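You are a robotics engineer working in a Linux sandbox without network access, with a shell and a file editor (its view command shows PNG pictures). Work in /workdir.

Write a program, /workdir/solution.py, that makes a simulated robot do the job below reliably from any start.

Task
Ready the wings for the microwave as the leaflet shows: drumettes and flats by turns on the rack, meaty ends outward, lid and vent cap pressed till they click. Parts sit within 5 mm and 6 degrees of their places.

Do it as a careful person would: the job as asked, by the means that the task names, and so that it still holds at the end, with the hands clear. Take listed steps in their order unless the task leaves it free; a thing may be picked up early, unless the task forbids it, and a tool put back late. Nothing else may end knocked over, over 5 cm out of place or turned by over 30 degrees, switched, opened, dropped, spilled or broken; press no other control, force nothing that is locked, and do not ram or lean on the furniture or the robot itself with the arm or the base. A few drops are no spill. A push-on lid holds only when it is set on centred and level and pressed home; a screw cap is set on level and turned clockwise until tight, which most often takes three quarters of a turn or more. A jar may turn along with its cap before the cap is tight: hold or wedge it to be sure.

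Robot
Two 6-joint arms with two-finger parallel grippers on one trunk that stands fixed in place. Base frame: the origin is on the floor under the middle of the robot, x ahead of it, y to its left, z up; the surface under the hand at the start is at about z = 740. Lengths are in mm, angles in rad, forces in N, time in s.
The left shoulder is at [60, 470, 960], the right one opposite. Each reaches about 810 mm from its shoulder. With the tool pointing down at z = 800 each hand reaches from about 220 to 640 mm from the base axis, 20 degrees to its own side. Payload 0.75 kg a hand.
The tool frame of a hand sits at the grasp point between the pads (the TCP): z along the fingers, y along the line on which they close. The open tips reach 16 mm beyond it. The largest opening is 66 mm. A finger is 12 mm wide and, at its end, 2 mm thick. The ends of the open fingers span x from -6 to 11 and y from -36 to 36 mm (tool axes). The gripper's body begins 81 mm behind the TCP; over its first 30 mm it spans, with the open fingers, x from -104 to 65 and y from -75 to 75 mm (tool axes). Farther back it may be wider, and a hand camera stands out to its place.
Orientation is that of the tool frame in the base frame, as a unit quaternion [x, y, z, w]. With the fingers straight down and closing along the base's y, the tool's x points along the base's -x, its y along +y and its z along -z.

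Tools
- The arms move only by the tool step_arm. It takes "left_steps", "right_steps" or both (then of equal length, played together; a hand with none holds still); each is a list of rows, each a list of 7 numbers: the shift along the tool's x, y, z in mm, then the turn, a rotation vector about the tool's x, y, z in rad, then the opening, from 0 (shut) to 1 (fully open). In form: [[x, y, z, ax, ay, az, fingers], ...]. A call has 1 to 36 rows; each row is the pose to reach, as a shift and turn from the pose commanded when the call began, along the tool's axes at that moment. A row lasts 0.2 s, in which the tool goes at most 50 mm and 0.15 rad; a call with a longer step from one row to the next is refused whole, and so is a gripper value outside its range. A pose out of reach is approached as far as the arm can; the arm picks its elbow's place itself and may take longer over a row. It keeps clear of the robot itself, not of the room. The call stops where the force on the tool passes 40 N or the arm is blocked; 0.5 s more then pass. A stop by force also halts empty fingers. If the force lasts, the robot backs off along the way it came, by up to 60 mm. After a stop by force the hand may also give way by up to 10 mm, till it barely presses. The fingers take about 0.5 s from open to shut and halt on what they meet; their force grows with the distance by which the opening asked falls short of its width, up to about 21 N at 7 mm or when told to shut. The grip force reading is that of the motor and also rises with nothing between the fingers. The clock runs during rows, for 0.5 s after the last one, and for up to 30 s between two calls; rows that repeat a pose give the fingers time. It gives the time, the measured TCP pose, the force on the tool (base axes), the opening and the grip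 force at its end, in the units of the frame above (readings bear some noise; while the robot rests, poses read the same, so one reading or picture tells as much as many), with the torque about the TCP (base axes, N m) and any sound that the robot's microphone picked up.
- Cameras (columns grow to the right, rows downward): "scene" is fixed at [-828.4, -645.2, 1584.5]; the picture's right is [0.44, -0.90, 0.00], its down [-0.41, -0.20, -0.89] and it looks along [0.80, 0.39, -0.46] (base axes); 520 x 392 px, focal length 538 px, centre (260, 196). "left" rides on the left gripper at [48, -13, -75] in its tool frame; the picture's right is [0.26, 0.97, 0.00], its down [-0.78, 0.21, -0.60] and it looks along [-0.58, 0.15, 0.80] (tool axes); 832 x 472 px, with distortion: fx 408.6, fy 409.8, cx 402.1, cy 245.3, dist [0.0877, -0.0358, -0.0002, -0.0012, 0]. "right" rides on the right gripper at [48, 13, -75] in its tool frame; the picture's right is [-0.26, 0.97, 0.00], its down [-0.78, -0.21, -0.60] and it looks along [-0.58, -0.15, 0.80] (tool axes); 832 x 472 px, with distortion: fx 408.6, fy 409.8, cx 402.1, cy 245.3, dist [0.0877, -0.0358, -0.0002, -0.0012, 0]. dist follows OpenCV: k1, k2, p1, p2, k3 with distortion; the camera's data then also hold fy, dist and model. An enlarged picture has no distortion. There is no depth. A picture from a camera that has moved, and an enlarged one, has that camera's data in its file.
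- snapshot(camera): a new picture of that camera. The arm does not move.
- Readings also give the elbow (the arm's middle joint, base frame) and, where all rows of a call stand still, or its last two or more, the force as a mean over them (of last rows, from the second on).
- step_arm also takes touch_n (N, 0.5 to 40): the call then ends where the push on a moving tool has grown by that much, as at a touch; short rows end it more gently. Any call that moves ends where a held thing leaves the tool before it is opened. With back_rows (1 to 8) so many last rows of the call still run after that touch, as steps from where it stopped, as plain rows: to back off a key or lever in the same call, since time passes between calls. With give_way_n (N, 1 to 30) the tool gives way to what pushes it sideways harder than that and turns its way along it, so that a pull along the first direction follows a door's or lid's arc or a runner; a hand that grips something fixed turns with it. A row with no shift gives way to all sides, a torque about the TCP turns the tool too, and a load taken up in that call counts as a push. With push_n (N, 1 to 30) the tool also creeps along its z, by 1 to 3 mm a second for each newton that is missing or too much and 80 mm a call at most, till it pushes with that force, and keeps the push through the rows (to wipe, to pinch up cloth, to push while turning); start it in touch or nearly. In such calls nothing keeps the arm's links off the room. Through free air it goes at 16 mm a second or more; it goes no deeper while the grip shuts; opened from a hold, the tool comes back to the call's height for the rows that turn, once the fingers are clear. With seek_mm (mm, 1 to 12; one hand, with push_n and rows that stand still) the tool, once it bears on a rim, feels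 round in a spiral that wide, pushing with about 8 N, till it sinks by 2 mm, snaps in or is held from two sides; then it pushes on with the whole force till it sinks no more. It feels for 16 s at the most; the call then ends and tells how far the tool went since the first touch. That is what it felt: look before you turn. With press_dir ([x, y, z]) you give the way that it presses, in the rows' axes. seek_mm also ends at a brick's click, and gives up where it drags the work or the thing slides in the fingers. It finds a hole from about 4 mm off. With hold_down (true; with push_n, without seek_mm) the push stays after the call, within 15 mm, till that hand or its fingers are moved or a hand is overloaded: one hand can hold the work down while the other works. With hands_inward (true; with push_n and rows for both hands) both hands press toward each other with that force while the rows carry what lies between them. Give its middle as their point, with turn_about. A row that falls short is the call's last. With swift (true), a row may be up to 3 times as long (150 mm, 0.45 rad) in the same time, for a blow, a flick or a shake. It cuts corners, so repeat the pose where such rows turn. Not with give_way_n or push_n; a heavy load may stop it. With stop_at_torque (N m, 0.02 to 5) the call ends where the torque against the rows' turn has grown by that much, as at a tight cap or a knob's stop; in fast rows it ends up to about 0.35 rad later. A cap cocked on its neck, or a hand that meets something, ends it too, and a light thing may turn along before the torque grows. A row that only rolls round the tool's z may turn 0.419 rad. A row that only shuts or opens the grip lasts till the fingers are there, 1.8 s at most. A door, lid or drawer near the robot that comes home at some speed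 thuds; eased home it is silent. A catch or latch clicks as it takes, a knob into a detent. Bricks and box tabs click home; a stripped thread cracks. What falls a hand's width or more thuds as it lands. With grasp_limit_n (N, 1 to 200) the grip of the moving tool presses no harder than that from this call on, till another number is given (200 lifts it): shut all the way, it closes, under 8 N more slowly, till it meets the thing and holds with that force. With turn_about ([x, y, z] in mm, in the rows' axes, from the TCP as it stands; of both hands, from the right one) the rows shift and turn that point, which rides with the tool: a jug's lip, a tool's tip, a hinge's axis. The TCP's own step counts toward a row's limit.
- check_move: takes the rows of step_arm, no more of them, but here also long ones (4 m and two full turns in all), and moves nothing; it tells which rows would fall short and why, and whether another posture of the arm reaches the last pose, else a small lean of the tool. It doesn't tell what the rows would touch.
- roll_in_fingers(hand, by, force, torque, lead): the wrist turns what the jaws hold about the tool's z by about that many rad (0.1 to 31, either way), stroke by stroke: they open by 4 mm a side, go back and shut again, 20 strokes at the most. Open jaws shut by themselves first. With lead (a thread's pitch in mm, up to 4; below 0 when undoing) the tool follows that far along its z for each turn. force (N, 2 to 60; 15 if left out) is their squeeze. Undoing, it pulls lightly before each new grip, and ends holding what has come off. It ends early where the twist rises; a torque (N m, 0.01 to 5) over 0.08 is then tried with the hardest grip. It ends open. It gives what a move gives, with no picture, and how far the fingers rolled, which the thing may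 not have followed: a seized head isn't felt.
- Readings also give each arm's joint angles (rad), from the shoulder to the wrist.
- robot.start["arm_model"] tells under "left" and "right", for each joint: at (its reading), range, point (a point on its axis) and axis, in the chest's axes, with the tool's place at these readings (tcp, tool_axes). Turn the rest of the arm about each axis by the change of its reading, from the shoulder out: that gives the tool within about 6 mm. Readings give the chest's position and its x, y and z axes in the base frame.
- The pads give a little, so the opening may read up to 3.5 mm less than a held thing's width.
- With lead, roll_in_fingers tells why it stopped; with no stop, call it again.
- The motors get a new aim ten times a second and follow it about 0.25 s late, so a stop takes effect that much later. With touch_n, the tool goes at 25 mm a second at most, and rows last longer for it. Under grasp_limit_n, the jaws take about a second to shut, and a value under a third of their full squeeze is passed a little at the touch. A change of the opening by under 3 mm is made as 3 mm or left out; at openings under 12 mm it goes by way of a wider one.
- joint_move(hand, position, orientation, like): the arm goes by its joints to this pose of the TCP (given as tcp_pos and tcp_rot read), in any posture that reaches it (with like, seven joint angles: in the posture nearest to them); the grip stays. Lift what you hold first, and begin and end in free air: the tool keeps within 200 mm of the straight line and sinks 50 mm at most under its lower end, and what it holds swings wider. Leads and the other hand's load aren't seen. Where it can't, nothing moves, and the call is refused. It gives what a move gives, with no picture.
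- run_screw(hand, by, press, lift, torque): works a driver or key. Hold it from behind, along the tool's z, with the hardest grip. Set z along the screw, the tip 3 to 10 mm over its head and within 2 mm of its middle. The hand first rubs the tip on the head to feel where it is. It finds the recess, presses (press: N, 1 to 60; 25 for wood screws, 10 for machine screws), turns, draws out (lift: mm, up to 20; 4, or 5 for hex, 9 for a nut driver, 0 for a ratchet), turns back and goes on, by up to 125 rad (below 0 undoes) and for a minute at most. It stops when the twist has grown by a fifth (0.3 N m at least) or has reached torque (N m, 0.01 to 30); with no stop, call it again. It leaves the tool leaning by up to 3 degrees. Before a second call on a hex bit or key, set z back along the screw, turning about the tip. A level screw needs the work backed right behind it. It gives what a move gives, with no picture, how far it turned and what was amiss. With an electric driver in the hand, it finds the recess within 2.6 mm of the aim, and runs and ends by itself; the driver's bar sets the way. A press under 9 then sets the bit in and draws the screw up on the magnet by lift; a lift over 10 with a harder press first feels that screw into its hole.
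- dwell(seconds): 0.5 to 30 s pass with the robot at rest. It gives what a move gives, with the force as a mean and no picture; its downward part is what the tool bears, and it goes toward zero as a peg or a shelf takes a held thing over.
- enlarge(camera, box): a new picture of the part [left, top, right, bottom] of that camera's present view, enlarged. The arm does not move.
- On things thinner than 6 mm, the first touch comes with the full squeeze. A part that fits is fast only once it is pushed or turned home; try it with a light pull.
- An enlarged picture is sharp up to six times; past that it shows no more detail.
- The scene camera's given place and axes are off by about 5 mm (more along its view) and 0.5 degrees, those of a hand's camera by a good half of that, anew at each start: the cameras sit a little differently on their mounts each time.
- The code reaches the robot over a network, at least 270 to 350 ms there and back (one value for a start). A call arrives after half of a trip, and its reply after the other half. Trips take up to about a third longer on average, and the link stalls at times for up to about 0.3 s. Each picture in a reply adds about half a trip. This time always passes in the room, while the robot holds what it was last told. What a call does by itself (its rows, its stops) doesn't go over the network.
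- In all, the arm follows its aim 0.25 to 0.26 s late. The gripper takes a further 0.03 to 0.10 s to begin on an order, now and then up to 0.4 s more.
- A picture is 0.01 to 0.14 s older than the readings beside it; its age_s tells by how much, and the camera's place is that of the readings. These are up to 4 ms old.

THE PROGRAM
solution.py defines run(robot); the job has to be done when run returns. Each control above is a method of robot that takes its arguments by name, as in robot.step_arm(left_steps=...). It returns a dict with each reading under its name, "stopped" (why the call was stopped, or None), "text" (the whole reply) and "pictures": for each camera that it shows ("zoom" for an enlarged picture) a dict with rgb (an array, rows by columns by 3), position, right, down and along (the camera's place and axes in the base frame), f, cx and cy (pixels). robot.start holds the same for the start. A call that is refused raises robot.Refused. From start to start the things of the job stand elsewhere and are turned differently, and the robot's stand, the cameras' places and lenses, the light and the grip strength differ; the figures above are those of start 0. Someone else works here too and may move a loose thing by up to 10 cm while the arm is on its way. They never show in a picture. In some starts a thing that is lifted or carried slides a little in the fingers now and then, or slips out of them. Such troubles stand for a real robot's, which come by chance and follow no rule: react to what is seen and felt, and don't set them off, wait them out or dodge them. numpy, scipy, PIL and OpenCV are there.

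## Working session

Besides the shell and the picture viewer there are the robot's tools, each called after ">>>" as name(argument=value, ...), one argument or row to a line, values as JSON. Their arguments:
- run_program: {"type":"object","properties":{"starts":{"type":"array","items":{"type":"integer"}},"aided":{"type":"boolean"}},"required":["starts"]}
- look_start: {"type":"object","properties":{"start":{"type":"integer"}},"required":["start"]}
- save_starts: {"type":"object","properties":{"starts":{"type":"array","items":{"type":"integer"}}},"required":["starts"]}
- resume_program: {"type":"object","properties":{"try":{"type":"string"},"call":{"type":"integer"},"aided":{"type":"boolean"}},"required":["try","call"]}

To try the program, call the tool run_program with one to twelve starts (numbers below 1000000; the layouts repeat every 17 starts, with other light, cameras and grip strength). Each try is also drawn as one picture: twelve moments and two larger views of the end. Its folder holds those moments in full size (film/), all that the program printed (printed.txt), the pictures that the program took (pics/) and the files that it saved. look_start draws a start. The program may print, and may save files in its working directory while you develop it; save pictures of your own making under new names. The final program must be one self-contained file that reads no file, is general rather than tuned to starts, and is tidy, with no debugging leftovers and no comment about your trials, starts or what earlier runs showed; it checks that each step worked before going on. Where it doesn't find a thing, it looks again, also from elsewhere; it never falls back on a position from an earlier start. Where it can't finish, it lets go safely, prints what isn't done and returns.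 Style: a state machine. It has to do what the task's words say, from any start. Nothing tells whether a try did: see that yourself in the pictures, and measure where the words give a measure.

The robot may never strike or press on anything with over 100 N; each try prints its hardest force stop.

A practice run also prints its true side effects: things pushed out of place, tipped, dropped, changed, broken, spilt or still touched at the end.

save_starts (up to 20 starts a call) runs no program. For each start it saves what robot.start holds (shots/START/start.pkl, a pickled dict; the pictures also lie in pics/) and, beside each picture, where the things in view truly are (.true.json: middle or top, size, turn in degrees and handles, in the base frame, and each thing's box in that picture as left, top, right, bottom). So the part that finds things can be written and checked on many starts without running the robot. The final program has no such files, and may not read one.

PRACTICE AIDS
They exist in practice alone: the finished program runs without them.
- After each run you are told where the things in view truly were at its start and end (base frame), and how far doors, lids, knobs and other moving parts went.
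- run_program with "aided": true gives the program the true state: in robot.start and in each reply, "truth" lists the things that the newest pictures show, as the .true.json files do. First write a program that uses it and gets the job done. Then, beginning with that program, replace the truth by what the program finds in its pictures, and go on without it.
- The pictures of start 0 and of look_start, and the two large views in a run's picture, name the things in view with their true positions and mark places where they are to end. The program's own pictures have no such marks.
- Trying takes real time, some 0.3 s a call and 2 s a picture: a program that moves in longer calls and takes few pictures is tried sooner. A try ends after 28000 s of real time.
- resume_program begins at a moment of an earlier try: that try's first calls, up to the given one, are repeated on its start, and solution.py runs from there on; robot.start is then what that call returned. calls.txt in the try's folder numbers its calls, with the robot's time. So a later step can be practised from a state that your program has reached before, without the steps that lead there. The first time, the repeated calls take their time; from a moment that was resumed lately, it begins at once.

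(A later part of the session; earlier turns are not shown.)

```bash
cd /workdir && wc -l src/*.py && cat src/a_geometry.py src/b_camera.py src/c_shapes.py src/d_parts.py
```

```text
  165 src/a_geometry.py
   83 src/b_camera.py
   95 src/c_shapes.py
  160 src/d_parts.py
  100 src/e_wings.py
   80 src/f_calibration.py
  166 src/g_arm.py
  192 src/h_bench.py
  239 src/i_hands.py
  256 src/j_job.py
 1536 total
"""Assemble the microwave wing platter as its leaflet shows.

Order: dish, rack, sauce pot, lid, drumettes, flats, cover, vent cap.
Lengths are in mm and angles in rad. A pose is a 4 x 4 matrix in the base frame.
"""
import itertools
import re
from collections import Counter, namedtuple
from dataclasses import dataclass

import cv2
import numpy as np
from scipy.ndimage import distance_transform_edt, map_coordinates
from scipy.optimize import least_squares
from scipy.spatial.transform import Rotation

norm, inv = np.linalg.norm, np.linalg.inv
DEG = np.pi / 180
TABLE = 740.0
FULL_OPENING = 66.0


class Setback(Exception):
    """A step did not work this time."""


def options(*ranges):
    """Every combination of the ranges' values, one array for each range."""
    return np.array(list(itertools.product(*ranges)), float).T


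# ---------------------------------------------------------------- poses

def turn(axis, angle):
    """Rotation matrices about the x, y or z axis (0, 1, 2)."""
    i, j = (axis + 1) % 3, (axis + 2) % 3
    m = np.zeros(np.shape(angle) + (3, 3))
    m[..., axis, axis] = 1
    m[..., i, i] = m[..., j, j] = np.cos(angle)
    m[..., j, i] = np.sin(angle)
    m[..., i, j] = -np.sin(angle)
    return m


def frame(rot, pos):
    pose = np.zeros(np.broadcast_shapes(np.shape(rot)[:-2], np.shape(pos)[:-1]) + (4, 4))
    pose[..., :3, :3], pose[..., :3, 3], pose[..., 3, 3] = rot, pos, 1
    return pose


def level(x, y, z, yaw=0.0):
    return frame(turn(2, yaw), [x, y, z])


def raised(pose, height):
    return level(0, 0, height) @ pose


def nudged(pose, step):
    """The pose shifted by step[:3] and turned about its own origin by step[3:] (base axes)."""
    return frame(Rotation.from_rotvec(step[3:]).as_matrix() @ pose[:3, :3], pose[:3, 3] + step[:3])


def gap(a, b):
    """The step that nudges pose a to pose b."""
    twist = Rotation.from_matrix(b[..., :3, :3] @ np.swapaxes(a[..., :3, :3], -1, -2)).as_rotvec()
    return np.concatenate([b[..., :3, 3] - a[..., :3, 3], twist], axis=-1)


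def alike(a, b, distance, angle):
    step = gap(a, b)
    return norm(step[:3]) < distance and norm(step[3:]) < angle


def carry(pose, points):
    return np.asarray(points, float) @ pose[:3, :3].T + pose[:3, 3]


def yaw_of(pose):
    return np.arctan2(pose[..., 1, 0], pose[..., 0, 0])


def tilt_of(pose):
    return np.arccos(min(1.0, pose[2, 2]))


def heading_of(tool):
    """The direction that a hand's camera faces."""
    return np.arctan2(-tool[..., 0, 1], tool[..., 1, 1])


def apart(a, b):
    """The level distance between two poses."""
    return norm(a[..., :2, 3] - b[..., :2, 3], axis=-1)


def wrap(angle, period=2 * np.pi):
    return (angle + period / 2) % period - period / 2


def heading_vector(angle):
    return np.stack([np.cos(angle), np.sin(angle), np.zeros_like(angle)], axis=-1)


def circle(radius, z, count=48):
    return radius * heading_vector(np.arange(count) * 2 * np.pi / count) + [0, 0, z]


def hand_rotation(heading, tilt=0.0, roll=0.0):
    """Fingers down with the camera facing the heading, then swung toward it by tilt and to its left by roll."""
    return turn(2, heading) @ turn(1, -tilt) @ turn(0, roll) @ np.diag([-1.0, 1.0, -1.0])


class Linkage:
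    """Kinematics of an arm. Joints: waist, shoulder, elbow, forearm roll, wrist pitch, wrist roll."""
    LOW = np.array([-2.0, -0.9, 0.22, -1.6, 0.25, -3.0])
    HIGH = np.array([2.0, 1.405, 2.5, 1.6, 2.15, 3.0])
    EASE = np.array([0.2, 0.14, 0.4, 0.3, 0.2, 0.3])
    FLANGE = turn(1, np.pi / 2)

    def __init__(self, start, side):
        model = start["arm_model"][side]
        shoulder, elbow, wrist = np.array(model["point"])[[1, 3, 5]]
        self.shoulder = np.array(start["chest position"]) + shoulder @ np.array(start["chest axes"])
        self.upper, self.fore, self.hand = norm(elbow - shoulder), norm(wrist - elbow), norm(model["tcp"] - wrist)

    def forward(self, joints):
        q = np.moveaxis(joints, -1, 0)
        upper = turn(2, q[0]) @ turn(1, q[1] - np.pi / 2)
        fore = upper @ turn(1, q[2])
        rot = fore @ turn(0, q[3]) @ turn(1, q[4]) @ turn(0, q[5]) @ self.FLANGE
        wrist = self.shoulder + self.upper * upper[..., 0] + self.fore * fore[..., 0]
        return frame(rot, wrist + self.hand * rot[..., 2])

    def wrist(self, pose):
        return pose[..., :3, 3] - self.hand * pose[..., :3, 2] - self.shoulder

    def inverse(self, pose):
        """Joint angles for tool poses; out of reach, the elbow comes out straight."""
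        x, y, z = np.moveaxis(self.wrist(pose), -1, 0)
        bend = (x * x + y * y + z * z - self.upper ** 2 - self.fore ** 2) / (2 * self.upper * self.fore)
        elbow = np.arccos(np.clip(bend, -1, 1))
        waist = np.arctan2(y, x)
        shoulder = np.arctan2(np.hypot(x, y), z) - np.arctan2(self.fore * np.sin(elbow),
                                                              self.upper + self.fore * np.cos(elbow))
        fore = turn(2, waist) @ turn(1, shoulder + elbow - np.pi / 2)
        m = np.swapaxes(fore, -1, -2) @ pose[..., :3, :3] @ self.FLANGE.T
        return np.stack([waist, shoulder, elbow, np.arctan2(m[..., 1, 0], -m[..., 2, 0]),
                         np.arccos(np.clip(m[..., 0, 0], -1, 1)), np.arctan2(m[..., 0, 1], m[..., 0, 2])], axis=-1)

    def way(self, first, last, shares):
        """Postures between two others, along which the wrist's reach and the tool's height change evenly."""
        shares = np.r_[0, 1, shares]
        joints = first + np.outer(shares, last - first)
        poses = self.forward(joints)
        now = np.column_stack([norm(self.wrist(poses)[:, :2], axis=1), poses[:, 2, 3]])
        out, up = (now[0] + np.outer(shares, now[1] - now[0]) - now).T
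        poses[:, :3, 3] += out[:, None] * heading_vector(joints[:, 0]) + np.outer(up, [0, 0, 1])
        return self.inverse(poses[2:])

    def strain(self, joints):
        """A cost that rises as a joint nears the end of its range, and is infinite beyond it."""
        room = np.minimum(joints - self.LOW, self.HIGH - joints) / self.EASE
        cost = 2 * (np.maximum(0, 1 - room) ** 2).sum(axis=-1) + 0.02 * joints[..., 5] ** 2
        return np.where(room.min(axis=-1) > 0, cost, np.inf)


# ---------------------------------------------------------------- pictures

def camera_pose(picture):
    u, _, vt = np.linalg.svd(np.array([picture["right"], picture["down"], picture["along"]], float).T)
    return frame(u @ vt, picture["position"])


def colour_classes(grey, red, warm, green):
    """Maps from -1 to 1 that tell how well each pixel has a named colour."""
    def within(cue, low, high, soft=2):
        return np.clip(np.minimum(cue - low, high - cue) / soft, -1, 1)

    mint = np.minimum(within(green, 6, 22), within(red, -32, -7))
    light = np.median(grey[mint > 0]) if (mint > 0).mean() > 0.03 else 128
    neutral = np.minimum(within(green, -9, 6), within(red, -7, 16))
    meat = within(warm, 27, 200, 4)
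    return {"mint": mint,
            "barbecue": np.minimum(meat, within(red, 0.71 * warm, 0.93 * warm)),
            "honey": np.minimum(meat, within(red, 0.42 * warm, 0.71 * warm)),
            "black": np.minimum(neutral, within(grey, 0, 0.85 * light, 5)),
            "white": np.minimum(neutral, within(grey, 0.85 * light, 999, 5)),
            "lime": np.minimum(within(green, 24, 200, 4), within(red, -200, -20, 4)),
            "scarlet": np.minimum(within(red, 45, 200, 6), within(warm - red, -15, 7, 3)),
            "sauce": np.minimum(within(red, 35, 200, 6), within(warm - red, 5, 40, 3))}


class View:
    """A hand camera's picture, with the camera's pose and a mask of what is hidden."""

    def __init__(self, picture, pose):
        self.pose, self.eye = pose, pose[:3, 3]
        self.focal = np.array([picture["f"], picture.get("fy", picture["f"])])
        self.centre = np.array([picture["cx"], picture["cy"]]) - 0.5
        self.distortion = np.array(picture.get("dist", np.zeros(5)), float)
        self.rgb = picture["rgb"]
        self.hidden = np.zeros(self.rgb.shape[:2], np.uint8)
        r, g, b = np.moveaxis(cv2.GaussianBlur(self.rgb.astype(np.float32), (0, 0), 0.8) + 12, -1, 0)
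        total = r + g + b
        self.cues = {"grey": np.sqrt(total) * 6, "red": 200 * (r - g) / total, "warm": 200 * (r - b) / total,
                     "green": 200 * (g - (r + b) / 2) / total}
        self.cues.update(colour_classes(**self.cues), light=total / 6, redness=r - g, warmth=r - b,
                         greenness=g - (r + b) / 2)

    def project(self, points):
        x, y, z = np.moveaxis((np.asarray(points, float) - self.eye) @ self.pose[:3, :3], -1, 0)
        x, y = x / np.maximum(z, 1.0), y / np.maximum(z, 1.0)
        k1, k2, p1, p2, k3 = self.distortion
        r2 = np.minimum(x * x + y * y, 2.2)
        k = 1 + r2 * (k1 + r2 * (k2 + r2 * k3))
        near = r2 < 2.2
        return np.stack([x * k + near * (2 * p1 * x * y + p2 * (r2 + 2 * x * x)),
                         y * k + near * (p1 * (r2 + 2 * y * y) + 2 * p2 * x * y)], -1) * self.focal + self.centre

    def outline(self, points, margin=0):
        """Mask of the convex body that these points span."""
        mask = np.zeros_like(self.hidden)
        ahead = (points - self.eye) @ self.pose[:3, 2] > 5
        if ahead.sum() > 2:
            hull = cv2.convexHull(np.clip(self.project(points[ahead]), -8000, 8000).round().astype(np.int32))
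            cv2.fillConvexPoly(mask, hull, 1)
            if margin:
                cv2.polylines(mask, [hull], True, 1, 2 * margin)
        return mask

    def hide(self, points, margin=3):
        self.hidden |= self.outline(points, margin)

    def patches(self, colours, margin):
        """Mask of what has one of these colours."""
        mask = (np.max([self.cues[colour] for colour in colours], axis=0) > 0).astype(np.uint8)
        return cv2.dilate(cv2.morphologyEx(mask, cv2.MORPH_OPEN, np.ones((3, 3))), np.ones((2 * margin + 1,) * 2))

    def shows(self, pixels, hidden=None):
        hidden = self.hidden if hidden is None else hidden
        limit = np.array(hidden.shape[::-1]) - 3
        inside = ((pixels > 2) & (pixels < limit)).all(axis=-1)
        index = np.clip(pixels, 0, limit).round().astype(int)
        return inside & (hidden[index[..., 1], index[..., 0]] == 0)

    def sample(self, cue, pixels):
        return map_coordinates(self.cues[cue], [pixels[..., 1], pixels[..., 0]], order=1, mode="nearest")


# ---------------------------------------------------------------- fitting edges to a picture

# An edge is a set of points with their tangents, the way across it, and how colour cues change that way
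# (1: rises, -1: falls, 0: either).
Edge = namedtuple("Edge", "points along across cues")
Fit = namedtuple("Fit", "pose covariance share count")


def ring_edge(eye, radius, z, side=None, **cues):
    """A level circle; side keeps only the half that is 'near' to or 'far' from the eye."""
    out = circle(1, 0, int(np.clip(400 * radius / norm(eye), 72, 300)))
    points = radius * out + [0, 0, z]
    facing = (out * (eye - points)).sum(axis=1) / norm(eye - points, axis=1)
    keep = {None: facing < 2, "near": facing > 0.08, "far": facing < 0}[side]
    return Edge(points[keep], np.cross([0, 0, 1], out[keep]), out[keep], cues)


def wall_edge(eye, radius, bottom, top, **cues):
    """The two outlines of an upright cylinder."""
    spread = np.arccos(min(1.0, radius / max(1.0, norm(eye[:2]))))
    heights = np.linspace(bottom, top, 12)[1:-1] if spread > 0.5 else np.zeros(0)
    out = heading_vector(np.arctan2(eye[1], eye[0]) + np.repeat([-spread, spread], len(heights)))
    up = np.tile([0.0, 0, 1], (len(out), 1))
    return Edge(radius * out + up * np.tile(heights, 2)[:, None], up, out, cues)


def body_edge(eye, mesh):
    """The outline of a wing, given as a stack of cross-sections."""
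    middle = mesh.mean(axis=(0, 1))
    distance = norm(middle - eye)
    ahead = (middle - eye) / distance
    plane = np.linalg.svd(ahead[None])[2][1:]
    depth = (mesh - eye) @ ahead
    flat = (mesh - eye) @ plane.T * (4 * distance / np.maximum(depth, 20))[..., None] + 300
    mask = np.zeros((600, 600), np.uint8)
    for pair in zip(flat, flat[1:]):
        cv2.fillConvexPoly(mask, cv2.convexHull(np.vstack(pair).round().astype(np.int32)), 1)
    line = cv2.findContours(mask, cv2.RETR_EXTERNAL, cv2.CHAIN_APPROX_NONE)[0][0][:, 0].astype(float)
    tangent = (np.roll(line, -7, axis=0) - np.roll(line, 7, axis=0))[::9]
    tangent /= norm(tangent, axis=1, keepdims=True) + 1e-9
    nearest = np.argmin(norm(line[::9, None] - flat.reshape(-1, 2), axis=-1), axis=1)
    points = eye + (ahead + (line[::9] - 300) @ plane / (4 * distance)) * depth.ravel()[nearest, None]
    return Edge(points, tangent @ plane, (tangent[:, ::-1] * [-1, 1]) @ plane, {"warmth": -0.6, "light": 0})


def trace(view, pose, edges, reach, hidden):
    """Search across each edge for where the picture shows it: points, normals, found pixels, and which were found."""
    steps = np.arange(-reach - 1, reach + 1.01, 0.5)
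    results = []
    for edge in edges:
        points = carry(pose, edge.points)
        pixels = view.project(points)
        keep = view.shows(pixels, hidden)
        points, pixels = points[keep], pixels[keep]
        along = view.project(points + 0.2 * edge.along[keep] @ pose[:3, :3].T) - pixels
        along /= norm(along, axis=1, keepdims=True) + 1e-9
        normal = along[:, ::-1] * [1, -1]
        across = view.project(points + 0.2 * edge.across[keep] @ pose[:3, :3].T) - pixels
        normal *= np.where((across * normal).sum(axis=1) < 0, -1, 1)[:, None]
        line = pixels[:, None] + steps[:, None] * normal[:, None]
        slope = 0
        for cue, sign in edge.cues.items():
            profile = sum(view.sample(cue, line + k * along[:, None]) for k in (-1.5, 0, 1.5)) / 3
            change = profile[:, 2:] - profile[:, :-2]
            slope += sign * change if sign else abs(change)
        best = 1 + np.argmax(slope[:, 1:-1] / (1 + (steps[2:-2] / reach) ** 2), axis=1)
        before, peak, after = (slope[np.arange(len(best)), best + k] for k in (-1, 0, 1))
        between = np.clip(0.25 * (before - after) / np.minimum(before - 2 * peak + after, -1e-6), -0.5, 0.5)
        found = pixels + (steps[best + 1] + between)[:, None] * normal
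        good = (peak > 1.2) & (peak >= 0.97 * np.maximum(before, after)) & view.shows(found, hidden)
        results.append((edge.points[keep], normal, found, good))
    return [np.concatenate(column) for column in zip(*results)]


def fit_edges(view, edges_from, pose, guess, spread, reaches, hidden, grain):
    """Refine a pose till the part's edges lie on the picture's. spread: how far it may lie from the guess."""
    prior = np.diag(1 / np.asarray(spread, float) ** 2)
    for reach in reaches:
        local, normal, found, good = trace(view, pose, edges_from(carry(inv(pose), view.eye)), reach, hidden)
        for _ in range(4):
            points = carry(pose, local)
            pixels = view.project(points)
            miss = ((found - pixels) * normal).sum(axis=1)
            slope = np.stack([((view.project(points + 0.1 * e) - pixels) * normal).sum(axis=1) * 10
                              for e in np.eye(3)], axis=1)
            jacobian = np.hstack([slope, np.cross(points - pose[:3, 3], slope)])
            scale = max(0.6 * grain, reach / 4)
            weight = good / (scale ** 2 + miss ** 2) / (1 + good.sum() / 60)
            information = jacobian.T @ (weight[:, None] * jacobian)
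            pose = nudged(pose, np.linalg.solve(information + prior,
                                                jacobian.T @ (weight * miss) - prior @ gap(guess, pose)))
    count = int((good & (abs(miss) < 1.2 * grain)).sum())
    return Fit(pose, inv(information + prior), count / max(1, len(good)), count)


# ---------------------------------------------------------------- the parts

def rack_ribs(offset=0.0):
    """Points along the rack's slats and rails, shifted across them by offset half widths, and that direction."""
    bay, slat, side = options(range(8), range(7), (-12, 0, 12))
    out = heading_vector(bay * np.pi / 4)
    slats = out * (52 + 9 * slat + 1.5 * offset)[:, None] + np.cross([0, 0, 1], out) * side[:, None] + [0, 0, 3.2]
    bay, radius, side = options(range(8), range(63, 100, 7), (-21.65, 21.65))
    sideways = heading_vector((bay + 2) * np.pi / 4)
    rails = heading_vector(bay * np.pi / 4) * radius[:, None] + sideways * (side + 0.9 * offset)[:, None] + [0, 0, 11]
    return np.vstack([slats, rails]), np.vstack([out, sideways])


def rack_pattern(view, pose, hidden):
    pixels = [view.project(carry(pose, rack_ribs(offset)[0])) for offset in (0, -3, 3)]
    rib, before, after = (view.sample("grey", p) for p in pixels)
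    return (np.clip(rib - np.maximum(before, after), -2, 4) * view.shows(pixels[0], hidden)).sum()


def cap_pattern(view, pose, hidden):
    pixels = view.project(carry(pose, circle(12.3, 17, 8)))
    return (np.maximum(0, 50 - view.sample("red", pixels)) * view.shows(pixels, hidden)).sum()


def dish_edges(eye):
    return [ring_edge(eye, 123, 30, "far", green=1), ring_edge(eye, 123, 30, "near", grey=-1)]


def rack_outline(eye):
    return [ring_edge(eye, 112, 3, "far", grey=1), ring_edge(eye, 112, 0, "near", grey=1)]


def rack_edges(eye):
    ribs = [(*rack_ribs(side), -side) for side in (-1, 1)]
    return rack_outline(eye) + [Edge(points, np.cross([0, 0, 1], out), out, {"grey": sign})
                                for points, out, sign in ribs]


def pot_edges(eye):
    return [ring_edge(eye, 23, 48, light=-1), ring_edge(eye, 19.7, 48, light=1)]


def lid_edges(eye):
    return [ring_edge(eye, 26.3, 8.8, "far", greenness=-1), ring_edge(eye, 26.5, 0, "near", green=-1, greenness=-0.3)]


def cap_outline(eye):
    return [ring_edge(eye, 22.7, 15, "far", redness=-1), ring_edge(eye, 22.8, 0, "near", redness=-1)]


def cap_edges(eye):
    out = np.tile(circle(1, 0, 6), (8, 1))
    holes = np.repeat(circle(12.1, 17, 8), 6, axis=0) + 2.4 * out
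    return cap_outline(eye) + [Edge(holes, np.cross([0, 0, 1], out), out, {"redness": 1})]


def cover_edges(eye):
    rims = [ring_edge(eye, radius, z, side, greenness=1, light=-1)
            for radius, z, side in ((129.5, 0, "near"), (129.3, 11.2, "far"), (107, 66, "far"))]
    return rims + [ring_edge(eye, 18.9, 94.4, "far", light=-1), ring_edge(eye, 18.9, 69, "near", light=-1),
                   wall_edge(eye, 18.9, 69, 94, light=-1), ring_edge(eye, 11.9, 94.4, "near", light=1)]


@dataclass(eq=False)
class Part:
    """A kind of thing: how it looks, how it is held and where it belongs. Its origin is the middle of its foot."""
    name: str
    radius: float
    height: float
    edges: object  # gives the edges that show from an eye
    stencil: tuple = ()  # rings in which it shows a colour: (colour, weight, inner radius, outer radius, height)
    seated_stencil: tuple = ()  # the same on the platter, where that differs
    outline: object = None  # the edges that do not depend on how it is turned, where these are not all
    pattern: object = None  # tells how well its eightfold pattern lies on a picture
    roughness: float = 0.25
    handle: float = 0.0  # where along its x it is held
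    width: float = 0.0  # across the handle
    squeeze: float = 200.0  # the most that the fingers may press on it, in N
    tips: float = 0.0  # height of the fingertips that hold it
    lean: float = 0.0  # the most that the hand may tilt on it
    seat: float = TABLE  # height of its foot in the finished platter
    entry: float = 0.0  # how far above the seat it enters what takes it
    solid: tuple = ()  # the rings (radius, height) that bound what is opaque of it, where that is not all

    def hull(self, pose):
        rings = self.solid or ((self.radius, 0), (self.radius, self.height))
        return carry(pose, np.vstack([circle(*ring) for ring in rings]))


DISH = Part("dish", 123, 30, dish_edges,
            (("mint", -1, 0, 112, 30), ("white", 1, 100, 118, 30), ("mint", 2, 130, 146, 30)),
            handle=98, tips=21, lean=25 * DEG)
RACK = Part("rack", 112, 24, rack_edges, (("black", 1, 0, 104, 3), ("black", -1, 118, 130, 3)),
            (("mint", -1, 0, 112, 25), ("black", 1, 30, 104, 3), ("white", 1, 116, 122, 25), ("mint", 2, 130, 146, 25)),
            rack_outline, rack_pattern, width=54, tips=8, lean=43 * DEG, seat=TABLE + 5, entry=25)
POT = Part("pot", 23, 48, pot_edges, (("sauce", 2, 0, 12, 38), ("white", 1, 20, 24, 48), ("sauce", -1, 27, 40, 38)),
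           width=46, tips=28, lean=30 * DEG, seat=TABLE + 9, entry=20)
LID = Part("lid", 26.5, 23, lid_edges, (("lime", 1, 0, 24, 10), ("lime", -1, 32, 42, 10)),
           width=18, tips=11.5, lean=25 * DEG, seat=TABLE + 50, entry=7, solid=((26.5, 0), (26.5, 9), (9, 23)))
COVER = Part("cover", 130, 94, cover_edges,
             (("mint", -2, 120, 127, 5), ("mint", 1, 134, 146, 5), ("mint", 1, 30, 105, 5), ("mint", -1, 11, 18, 94)),
             (("mint", -1, 0, 127, 5), ("mint", 1, 134, 146, 5), ("white", 1, 12, 18, 94)),
             width=38, tips=74, lean=35 * DEG, seat=TABLE + 22, entry=8, solid=((19, 69), (19, 94)))
CAP = Part("cap", 23, 17, cap_edges, (("scarlet", 1, 0, 21, 16), ("scarlet", -1, 32, 42, 16)), (),
           cap_outline, cap_pattern, width=46, tips=3, lean=25 * DEG, seat=TABLE + 105, entry=11)


def plan_grid(centre, half, step):
    xs, ys = (c + np.arange(-half, half + 1, step) for c in centre[:2])
    return np.stack([*np.meshgrid(xs, ys, indexing="ij"), np.zeros((len(xs), len(ys)))], axis=-1)


def plan_view(view, cue, grid, z):
    """A cue as seen from straight above at height z; zero where the picture does not show it."""
    pixels = view.project(grid + [0, 0, z])
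    return view.sample(cue, pixels) * view.shows(pixels)


def spot(view, stencil, centre, span, foot):
    """The best few poses within span of the centre at which the picture's colours match a stencil."""
    outer = max(ring[3] for ring in stencil)
    step = 4.0 if outer > 80 else 2.5
    grid = plan_grid(centre, span + outer, step)
    radii = norm(plan_grid((0, 0), step * (outer // step), step), axis=-1)
    score = 0
    for colour, weight, low, high, z in stencil:
        kernel = ((radii >= low) & (radii <= high)).astype(np.float32)
        score += weight * cv2.filter2D(plan_view(view, colour, grid, foot + z), -1, kernel / kernel.sum(),
                                       borderType=cv2.BORDER_CONSTANT)
    score /= sum(abs(ring[1]) for ring in stencil)
    score[norm(grid[..., :2] - centre[:2], axis=-1) > span] = -1
    for _ in range(3):
        best = np.unravel_index(np.argmax(score), score.shape)
        if score[best] < 0.25:
            return
        yield level(*grid[best][:2], foot)
        score[norm(grid - grid[best], axis=-1) < 0.6 * outer] = -1


def set_down(view, part, pose, foot):
    """The level pose at a known height that lies on the same line of sight as a fitted one."""
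    ray = view.eye - pose[:3, 3] - [0, 0, part.height / 2]
    return level(*pose[:3, 3] + ray * (foot - pose[2, 3]) / ray[2], yaw_of(pose))


def fit_part(view, part, guess, spread, hidden=None):
    """Fit a part from a guess that is some millimetres off."""
    pixels_per_mm = view.focal[0] / norm(guess[:3, 3] - view.eye)
    grain = max(1.0, part.roughness * pixels_per_mm / 1.2)
    wide = np.clip(2.0 * max(spread[:3]) * pixels_per_mm, 5, 22)
    pose = fit_edges(view, part.outline or part.edges, guess, guess, spread, (wide, wide / 2, 3 * grain),
                     hidden, grain).pose
    if part.pattern:
        turns = [level(0, 0, 0, yaw) for yaw in np.arange(-22.5, 22.5, 0.75) * DEG]
        scores = np.array([part.pattern(view, pose @ trial, hidden) for trial in turns])
        best = turns[np.argmax(sum(np.roll(scores, k) * (5 - abs(k)) for k in range(-4, 5)))]
        pose, guess = pose @ best, guess @ best
    return fit_edges(view, part.edges, pose, guess, spread, grain * np.array([2.5, 2, 2]), hidden, grain)
```

```bash
cd /workdir && cat src/e_wings.py src/f_calibration.py src/g_arm.py
```

```text
# ---------------------------------------------------------------- the wings' shapes

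def wing_mesh(table):
    """Each line is a cross-section: its x, the height of its middle, and its radius at every 30 degrees."""
    rows = np.array(table.split(), float).reshape(-1, 14)
    spokes = np.roll(circle(1, 0, 12), 1, axis=1)
    return np.insert(rows[:, :2], 1, 0, axis=1)[:, None] + 1.025 * rows[:, 2:, None] * spokes


# The meaty end of a wing lies at -x; its origin is on the surface under its middle.
DRUMETTE_MESH = wing_mesh("""
    -35.9 14.0  3.2  1.6  1.0  1.0  1.0  1.8  3.5  5.5  7.0  7.9  7.4  5.5
    -34.9 14.2  6.5  4.9  4.2  4.0  4.4  5.7  7.4  9.1 10.1 11.5 11.2  9.3
    -32.5 14.7  9.3  8.6  8.5  7.9  8.2  9.4 11.4 13.4 13.0 13.9 13.8 11.5
    -29.0 15.4 14.5 14.5 13.4 12.3 12.5 12.3 13.8 15.5 15.7 15.3 15.4 14.8
    -24.0 16.3 16.5 15.8 15.3 15.0 15.4 14.3 14.7 16.7 16.7 16.3 18.5 18.7
    -18.0 16.7 16.8 16.7 16.7 17.2 17.3 16.3 16.1 17.2 16.9 16.7 19.5 19.8
    -12.0 15.8 16.6 16.8 17.1 18.0 18.4 17.1 16.7 17.4 16.7 15.8 17.2 17.4
     -6.0 14.9 14.7 15.8 15.5 16.2 16.6 15.4 15.4 16.4 15.9 14.9 16.2 16.1
      0.0 14.0 12.6 12.9 13.4 14.0 14.2 13.0 12.2 13.3 13.2 14.0 15.1 14.0
      6.0 12.8  9.9  9.8 10.1 10.7 11.3 10.8 10.6 10.8 10.7 11.2 11.7 11.0
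     12.0 11.6  8.5  8.5  7.6  7.4  8.2  8.8  8.9  8.6  8.6  9.3 10.0  9.5
     18.0 10.4  6.5  6.6  6.4  6.6  6.8  7.0  8.1  8.1  8.0  8.9  9.4  8.1
     24.0 10.0  7.0  7.6  8.5  8.8  7.7  6.9  7.1  7.9  8.6  9.1  8.7  8.0
     29.0 10.0  9.8 10.8 13.3 13.1 11.7  9.9  9.4 10.2 10.3 10.0 10.4  9.6
     32.5 10.0  8.9  9.9 11.9 12.6 11.7  9.7  9.0  9.7 10.4 10.0 10.4  9.2
     35.1 10.0  6.3  6.6  7.6  8.7  8.6  8.0  7.1  7.8  8.9 10.0  9.5  7.7
     36.1 10.0  4.2  3.8  4.1  4.3  4.6  5.0  4.7  4.8  6.0  7.0  6.7  5.4""")
FLAT_MESH = wing_mesh("""
    -36.8  9.0  1.3  1.0  1.0  1.6  2.9  4.8  6.9  6.7  5.9  5.2  3.9  2.4
    -35.5  9.2  4.4  4.0  3.9  4.2  5.2  7.0  8.4  8.1  8.0  7.8  6.9  5.7
    -32.8  9.9  8.4  7.8  7.5  7.4  7.4  7.9  9.2  9.3  9.2  9.5  9.5  9.1
    -29.0 10.9 10.5 10.7 10.6 10.3  9.8  9.5 11.2 11.9 11.2 10.9 11.2 10.8
    -24.0 12.1 12.9 14.1 13.1 12.7 12.0 11.3 12.7 14.0 13.4 12.1 11.9 11.4
    -18.0 13.2 15.2 15.7 15.5 15.0 14.4 13.4 14.5 15.5 14.8 13.2 13.5 14.0
    -12.0 13.8 16.5 16.8 16.4 15.7 15.1 14.6 15.6 15.6 14.5 13.8 15.0 15.7
     -6.0 14.4 16.2 16.9 16.6 16.0 15.6 15.5 16.3 15.7 14.6 14.4 15.1 15.7
      0.0 15.0 15.9 16.6 17.0 16.2 15.4 16.5 16.6 14.8 14.4 15.0 15.9 16.3
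      6.0 14.7 15.5 15.9 16.7 15.8 14.9 16.2 15.5 14.2 14.0 14.7 16.8 17.0
     12.0 14.4 15.0 13.8 13.7 14.1 13.9 13.5 14.8 14.9 14.4 14.4 16.5 15.8
     18.0 14.1 15.7 13.6 12.4 12.0 11.7 12.2 14.7 15.2 14.6 14.1 15.3 15.8
     24.0 13.3 13.5 12.5 11.7 11.2 11.1 11.8 14.0 14.7 14.4 13.3 13.7 13.9
     29.0 12.4 11.3 10.6 10.7 10.2  9.8 10.6 12.2 13.7 13.7 12.4 12.3 12.3
     32.2 11.7  9.2  8.3  8.0  7.5  6.8  7.8 10.0 12.2 12.3 11.7 11.3 10.4
     34.3 11.2  6.4  5.0  4.1  3.6  3.6  4.4  6.3  9.1 10.6 10.8 10.1  8.5
     35.0 11.0  4.1  2.3  1.2  1.0  1.0  1.8  3.4  5.7  7.8  8.9  8.4  6.4""")

WING = dict(roughness=0.8, squeeze=5, tips=11, seat=TABLE + 9, entry=9)
DRUMETTE = Part("drumette", 37, 34, lambda eye: [body_edge(eye, DRUMETTE_MESH)], handle=-16, width=33, **WING)
FLAT = Part("flat", 37, 31, lambda eye: [body_edge(eye, FLAT_MESH)], handle=-4, width=32, **WING)
MESHES = {DRUMETTE: DRUMETTE_MESH, FLAT: FLAT_MESH}
GLAZES = {DRUMETTE: "barbecue", FLAT: "honey"}
PAN_FLOOR = TABLE + 4

# The wings' places in the frame of the rack.
BAYS = [level(0, 0, 0, k * np.pi / 4) @ level(71, 0, WING["seat"] - RACK.seat, np.pi) for k in range(8)]

# sure: how much better the wing fits the picture than it would the other way round.
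Wing = namedtuple("Wing", "kind pose sure")


def glaze_at(view, kind, pose):
    """How much of the back of a wing at this pose has the kind's glaze."""
    pixels = view.project(carry(pose, options(range(-26, 11, 4), (-4, 0, 4), [20]).T))
    return ((view.sample(GLAZES[kind], pixels) > 0) & view.shows(pixels)).mean()


def wing_guesses(view, kind, centre, span, foot):
    """For each patch of the kind's glaze within span of the centre, the two ways in which a wing may lie there."""
    grid = plan_grid(centre, span + 50, 2.0)
    mask = (plan_view(view, GLAZES[kind], grid, foot + 17) > 0).astype(np.uint8)
    mask = cv2.morphologyEx(mask, cv2.MORPH_OPEN, np.ones((3, 3)))
    count, labels = cv2.connectedComponents(cv2.morphologyEx(mask, cv2.MORPH_CLOSE, np.ones((3, 3))))
    for label in range(1, count):
        points = grid[labels == label][:, :2]
        middle = points.mean(axis=0)
        if 120 < len(points) < 1000 and norm(middle - centre[:2]) < span + 12:
            axis = np.linalg.eigh(np.cov(points.T))[1][:, 1]
            yield [level(*middle, foot, np.arctan2(way[1], way[0])) @ level(-0.6 * kind.handle, 0, 0)
                   for way in (axis, -axis)]


def fit_wing(view, kind, guesses, hidden):
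    worse, better = sorted((fit_part(view, kind, guess, [6, 6, 1.5, 0.03, 0.03, 0.25], hidden) for guess in guesses),
                           key=lambda fit: fit.share)
    if better.share > 0.45 and better.count > 25:
        return Wing(kind, set_down(view, kind, better.pose, guesses[0][2, 3]), better.share - worse.share)
    return None


def consensus(sightings):
    """One wing for each cluster of sightings: the mean of those that agree with the surest."""
    wings = []
    for wing in sorted(sightings, key=lambda wing: -wing.sure):
        if all(apart(wing.pose, other.pose) > 22 for other in wings):
            steps = [gap(wing.pose, other.pose) for other in sightings if alike(wing.pose, other.pose, 10, 0.3)]
            wings.append(wing._replace(pose=nudged(wing.pose, np.mean(steps, axis=0))))
    return wings


# ---------------------------------------------------------------- calibration

FINGER = np.array([[-3, 0, 16], [8, 0, 16], [8, 3, 16], [-3, 3, 16], [-30, 0, -56], [-5, 0, -56],
                   [26, 19, -41], [-20, 19, -41], [21, 23, -56]])
KNUCKLE = np.array([[17 + 16 * np.cos(a), y, -57 + 16 * np.sin(a)]
                    for a in np.arange(8) * np.pi / 4 for y in (12, 40)])
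PALM = options((-104, -50, 10, 65), (-75, -25, 25, 75), [-81]).T
PAD = np.array([2.0, 0, 7])
TIPS = np.array([2.5, 0, 16])


def finger_bodies(opening):
    """Corners of the convex pieces of the two fingers, in the tool's frame."""
    return [(body + [0, opening / 2, 0]) * [1, side, 1] for body in (FINGER, KNUCKLE) for side in (1, -1)]


class Calibration:
    """Learns how an arm's readings differ from the truth, from pictures of parts that stand level and still.

    The errors: six joint offsets, the camera's seat (shift, turn) and the shoulder's seat (height, two tilts).
    """
    SPREAD = np.r_[np.array([1, 2, 2, 4, 2, 4]) * DEG, [3] * 3, [0.35 * DEG] * 3, 3, [0.6 * DEG] * 2]
    NOISE = np.array([0.4, 0.4, 0.4, 0.1 * DEG, 0.1 * DEG])

    def __init__(self, linkage, mount):
        self.linkage, self.mount = linkage, mount
        self.error = np.zeros(len(self.SPREAD))
        self.doubt = np.diag(self.SPREAD ** 2)
        self.shift = np.zeros(2)  # makes this arm's frame agree with the other's
        self.sightings = []

    def base(self, error):
        seat = level(*self.linkage.shoulder)
        return nudged(seat, np.array([*self.shift, *error[12:15], 0])) @ inv(seat)

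    def tool(self, joints):
        """The tool's true pose at these joint readings."""
        return self.base(self.error) @ self.linkage.forward(joints + self.error[:6])

    def joints(self, tool):
        """The joint readings at which the tool truly has this pose."""
        return self.linkage.inverse(inv(self.base(self.error)) @ tool) - self.error[:6]

    def camera(self, joints, error):
        return self.base(error) @ self.linkage.forward(joints + error[:6]) @ nudged(self.mount, error[6:12])

    def view(self, picture, opening):
        joints = self.linkage.inverse(camera_pose(picture) @ inv(self.mount))
        view = View(picture, self.camera(joints, self.error))
        view.joints, view.tool = joints, self.tool(joints)
        margin = int(6 + 7 * np.sqrt(np.diag(self.doubt)[6:9].max()))
        for body in finger_bodies(opening):
            view.hide(carry(view.tool, body), margin)
        return view

    def learn(self, view, fit, stay, foot):
        """Add a sighting and solve anew. Sightings with the same stay show one part at one place."""
        weight = np.linalg.cholesky(inv(fit.covariance[:5, :5] + np.diag(self.NOISE ** 2))).T
        self.sightings.append((view.joints, inv(view.pose) @ fit.pose, weight, foot, stay))
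        joints, seen, weights, feet = (np.array(column) for column in list(zip(*self.sightings))[:4])
        stays = sorted({s[4] for s in self.sightings})
        member = np.array([[s[4] == stay for stay in stays] for s in self.sightings], float)
        n = len(self.error)

        def misses(x):
            poses = self.camera(joints, x[:n]) @ seen
            miss = np.column_stack([poses[:, :2, 3] - member @ x[n:].reshape(-1, 2), poses[:, 2, 3] - feet,
                                    -poses[:, 1, 2], poses[:, 0, 2]])
            miss = np.einsum("nij,nj->ni", weights, miss)
            size = (miss ** 2).sum(axis=1, keepdims=True) / 12 + 1e-9
            return np.concatenate([(miss * np.sqrt(np.log1p(size) / size)).ravel(), x[:n] / self.SPREAD])

        places = member.T @ (self.camera(joints, self.error) @ seen)[:, :2, 3] / member.sum(axis=0)[:, None]
        solved = least_squares(misses, np.concatenate([self.error, places.ravel()]), x_scale="jac", ftol=1e-5)
        self.error = solved.x[:n]
        self.doubt = inv(solved.jac.T @ solved.jac)[:n, :n]
        self.misfit = np.sqrt((solved.fun[:-n].reshape(-1, 5) ** 2).mean(axis=1))
        return self.camera(view.joints, self.error) @ seen[-1]


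# ---------------------------------------------------------------- moving an arm

CLEAR = TABLE + 160  # the height at which an empty hand travels


class Arm:
    """One arm with its camera. Poses given to it and by it are true ones, as far as its calibration knows."""
    STIFFNESS = np.array([43, 265, 227, 10.4, 37.1, 10.4]) * 1000  # N mm / rad

    def __init__(self, robot, side):
        self.robot, self.side, self.clicks = robot, side, 0
        self.linkage = Linkage(robot.start, side)
        self.take_in(robot.start)
        self.calibration = Calibration(self.linkage, inv(self.reading) @ camera_pose(robot.start["pictures"][side]))
        self.command, self.opening, self.trim = self.reading, FULL_OPENING, np.zeros((2, 6))

    def call(self, control, **arguments):
        try:
            reply = getattr(self.robot, control)(**arguments)
        except self.robot.Refused as refusal:
            raise Setback(f"{control} was refused: {refusal}") from None
        self.clicks += bool(re.search("heard.*(snap|click)", reply["text"]))
        return reply

    def take_in(self, reply):
        self.reply = reply
        rot = Rotation.from_quat(reply[self.side + "_tcp_rot"]).as_matrix()
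        self.reading = frame(rot, reply[self.side + "_tcp_pos"])
        self.joints = self.linkage.inverse(self.reading)
        self.width = min(FULL_OPENING, reply[self.side + "_gripper_width"])

    @property
    def tool(self):
        return self.calibration.tool(self.joints)

    def look(self):
        return self.calibration.view(self.call("snapshot", camera=self.side)["pictures"][self.side], self.width)

    def send(self, commands, **settings):
        """Run commanded poses as the rows of one call."""
        steps = inv(self.command) @ np.array(commands)
        rows = np.column_stack([steps[:, :3, 3], Rotation.from_matrix(steps[:, :3, :3]).as_rotvec(),
                                np.full(len(steps), self.opening / FULL_OPENING)])
        self.take_in(self.call("step_arm", **{self.side + "_steps": rows.round(6).tolist()}, **settings))
        if self.reply["stopped"] or "out of reach" in self.reply["text"]:
            self.command = self.reading
            raise Setback(f"the {self.side} arm stopped: {self.reply['stopped'] or 'out of reach'}")
        self.command = commands[-1]

    def band(self, joints):
        """The least and the most by which a command can lead each resting joint, for its friction and load."""
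        lengths = self.linkage.upper, self.linkage.fore, self.linkage.hand
        upper, fore, hand = np.sin(np.cumsum(joints[[1, 2, 4]])) * lengths / 1000
        low = [-5.5, 7.5 - 82 * (upper + fore), -6 - 33 * fore, -2.5, -2.5 - 35 * hand, -5]
        high = [5.5, -20 * (upper + fore), 5 - 28 * fore, 2.5, 2.5 - 35 * hand, 5]
        return np.sort(np.array([low, high]) / 1000 + self.trim, axis=0)

    def at_ease(self):
        """The joint commands that keep the arm where it is, pressing on nothing."""
        return self.joints + self.band(self.joints).mean(axis=0)

    def get_in_step(self):
        """In free air, give the arm an absolute command, so that later rows start from a known one."""
        command = self.linkage.forward(self.at_ease())
        self.take_in(self.call("joint_move", hand=self.side, position=command[:3, 3].tolist(),
                               orientation=Rotation.from_matrix(command[:3, :3]).as_quat().tolist(),
                               like=self.reply[self.side + "_joint angles"]))
        self.command = command

    def response(self, command, joints):
        """Where friction and gravity leave the joints under a command."""
        least, most = self.linkage.inverse(command) - self.band(joints)[::-1]
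        return np.clip(joints, least, most)

    def move(self, goal, speed=30.0):
        """Go to a pose, easing in and out, each joint led past its friction; speed is in mm a row."""
        at, last = self.joints, self.calibration.joints(goal)
        probe = self.linkage.forward(self.linkage.way(at, last, np.linspace(0, 1, 13)))
        strides = gap(probe[:-1], probe[1:])
        rows = 12 * 1.5 * max(norm(strides[:, :3], axis=1).max() / speed, norm(strides[:, 3:], axis=1).max() / 0.11)
        t = np.linspace(0, 1, int(rows) + 3)[1:]
        self.trim[:] = 0
        lead, aims = self.linkage.inverse(self.command) - at, []
        for joints in self.linkage.way(at, last, t * t * (3 - 2 * t)):
            lead = np.clip(lead + 4 * (joints - at), *self.band(joints))
            aims.append(joints + lead)
            at = joints
        for some in np.array_split(aims, 1 + len(aims) // 36):
            self.send(self.linkage.forward(some))

    def shift(self, goal, point=(0, 0, 0), stride=4.0):
        """Bring a point of the tool to a place by rows without a turn, which the arm follows most finely."""
        command, joints, commands = self.command.copy(), self.joints, []
        start = carry(self.tool, point)
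        for place in np.linspace(start, goal, min(31, int(norm(goal - start) / stride) + 3))[1:]:
            for _ in range(12):
                command[:3, 3] += place - carry(self.calibration.tool(self.response(command, joints)), point)
            joints = self.response(command, joints)
            commands.append(command.copy())
        self.send(commands + [command] * 5)
        upper_edge = self.linkage.inverse(command) > self.at_ease()
        self.trim = np.clip(self.trim + 0.7 * (joints - self.joints) * [~upper_edge, upper_edge], -0.007, 0.007)

    def settle(self, goal, point=(0, 0, 0)):
        """Shift till the point is where it should be."""
        for _ in range(4):
            if norm((carry(self.tool, point) - goal) * [1, 1, 0.6]) < 0.8:
                return
            self.shift(goal, point)

    def press(self, forces):
        """Push straight down, harder and harder, till a click is heard; then ease off."""
        levers = (self.linkage.forward(self.joints + 1e-3 * np.eye(6))[:, 2, 3] - self.reading[2, 3]) / 1e-3
        rest, clicks, play = self.at_ease(), self.clicks, np.ptp(self.band(self.joints), axis=0) / 2

        def ramp(aim):
            self.send(self.linkage.forward(np.linspace(self.linkage.inverse(self.command), aim, 6)[[1, 2, 3, 4, 5, 5]]))

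        for force in forces:
            give = -force * levers / self.STIFFNESS
            ramp(rest + give + np.clip(give, -play, play))
            if self.clicks > clicks:
                break
        ramp(self.at_ease())

    def grip(self, opening, force=200):
        """Open or shut the fingers, and wait till they have come to rest."""
        self.opening = opening
        for _ in range(4):
            before = self.width
            self.send([self.command] * 3, grasp_limit_n=force)
            if min(abs(self.width - opening) / 6, abs(self.width - before)) < 0.5:
                return

    def bearing(self, point):
        return np.arctan2(*(np.asarray(point)[:2] - self.linkage.shoulder[:2])[::-1])

    def strain(self, poses):
        return self.linkage.strain(self.calibration.joints(poses))

    def aloft(self, pose, height):
        """The pose raised to a height if it is lower, and drawn in toward the shoulder till it is in reach."""
        pose = raised(pose, max(0, height - pose[2, 3]))
        while self.calibration.joints(pose)[2] < self.linkage.LOW[2]:
            pose = level(*-4 * heading_vector(self.bearing(pose[:3, 3]))) @ pose
        return pose

    def travel(self, goal, height=CLEAR, speed=42.0):
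        """Rise to a height if need be, cross over, and come down to the goal."""
        if self.tool[2, 3] < height - 5:
            self.move(self.aloft(self.tool, height))
        if self.opening and self.tool[2, 3] > CLEAR - 20:
            self.get_in_step()
        self.move(self.aloft(goal, height), speed)
        if goal[2, 3] < height:
            self.move(goal, speed / 2)

    def vantages(self, target, distance, heading, tilt, roll=0.0):
        """Tool poses from which the camera has the target above the fingertips, and the strain of each."""
        rot = hand_rotation(self.bearing(target) + heading, tilt, roll)
        sight = carry(self.calibration.mount, np.multiply.outer(distance, [0, -0.2, 0.98]))
        poses = frame(rot, target - np.einsum("...ij,...j->...i", rot, sight))
        x, z = poses[:, 0, 3], poses[:, 2, 3]
        return poses, np.where((z > CLEAR - 10) & (x > 200) & (x < 660), self.strain(poses), np.inf)
```

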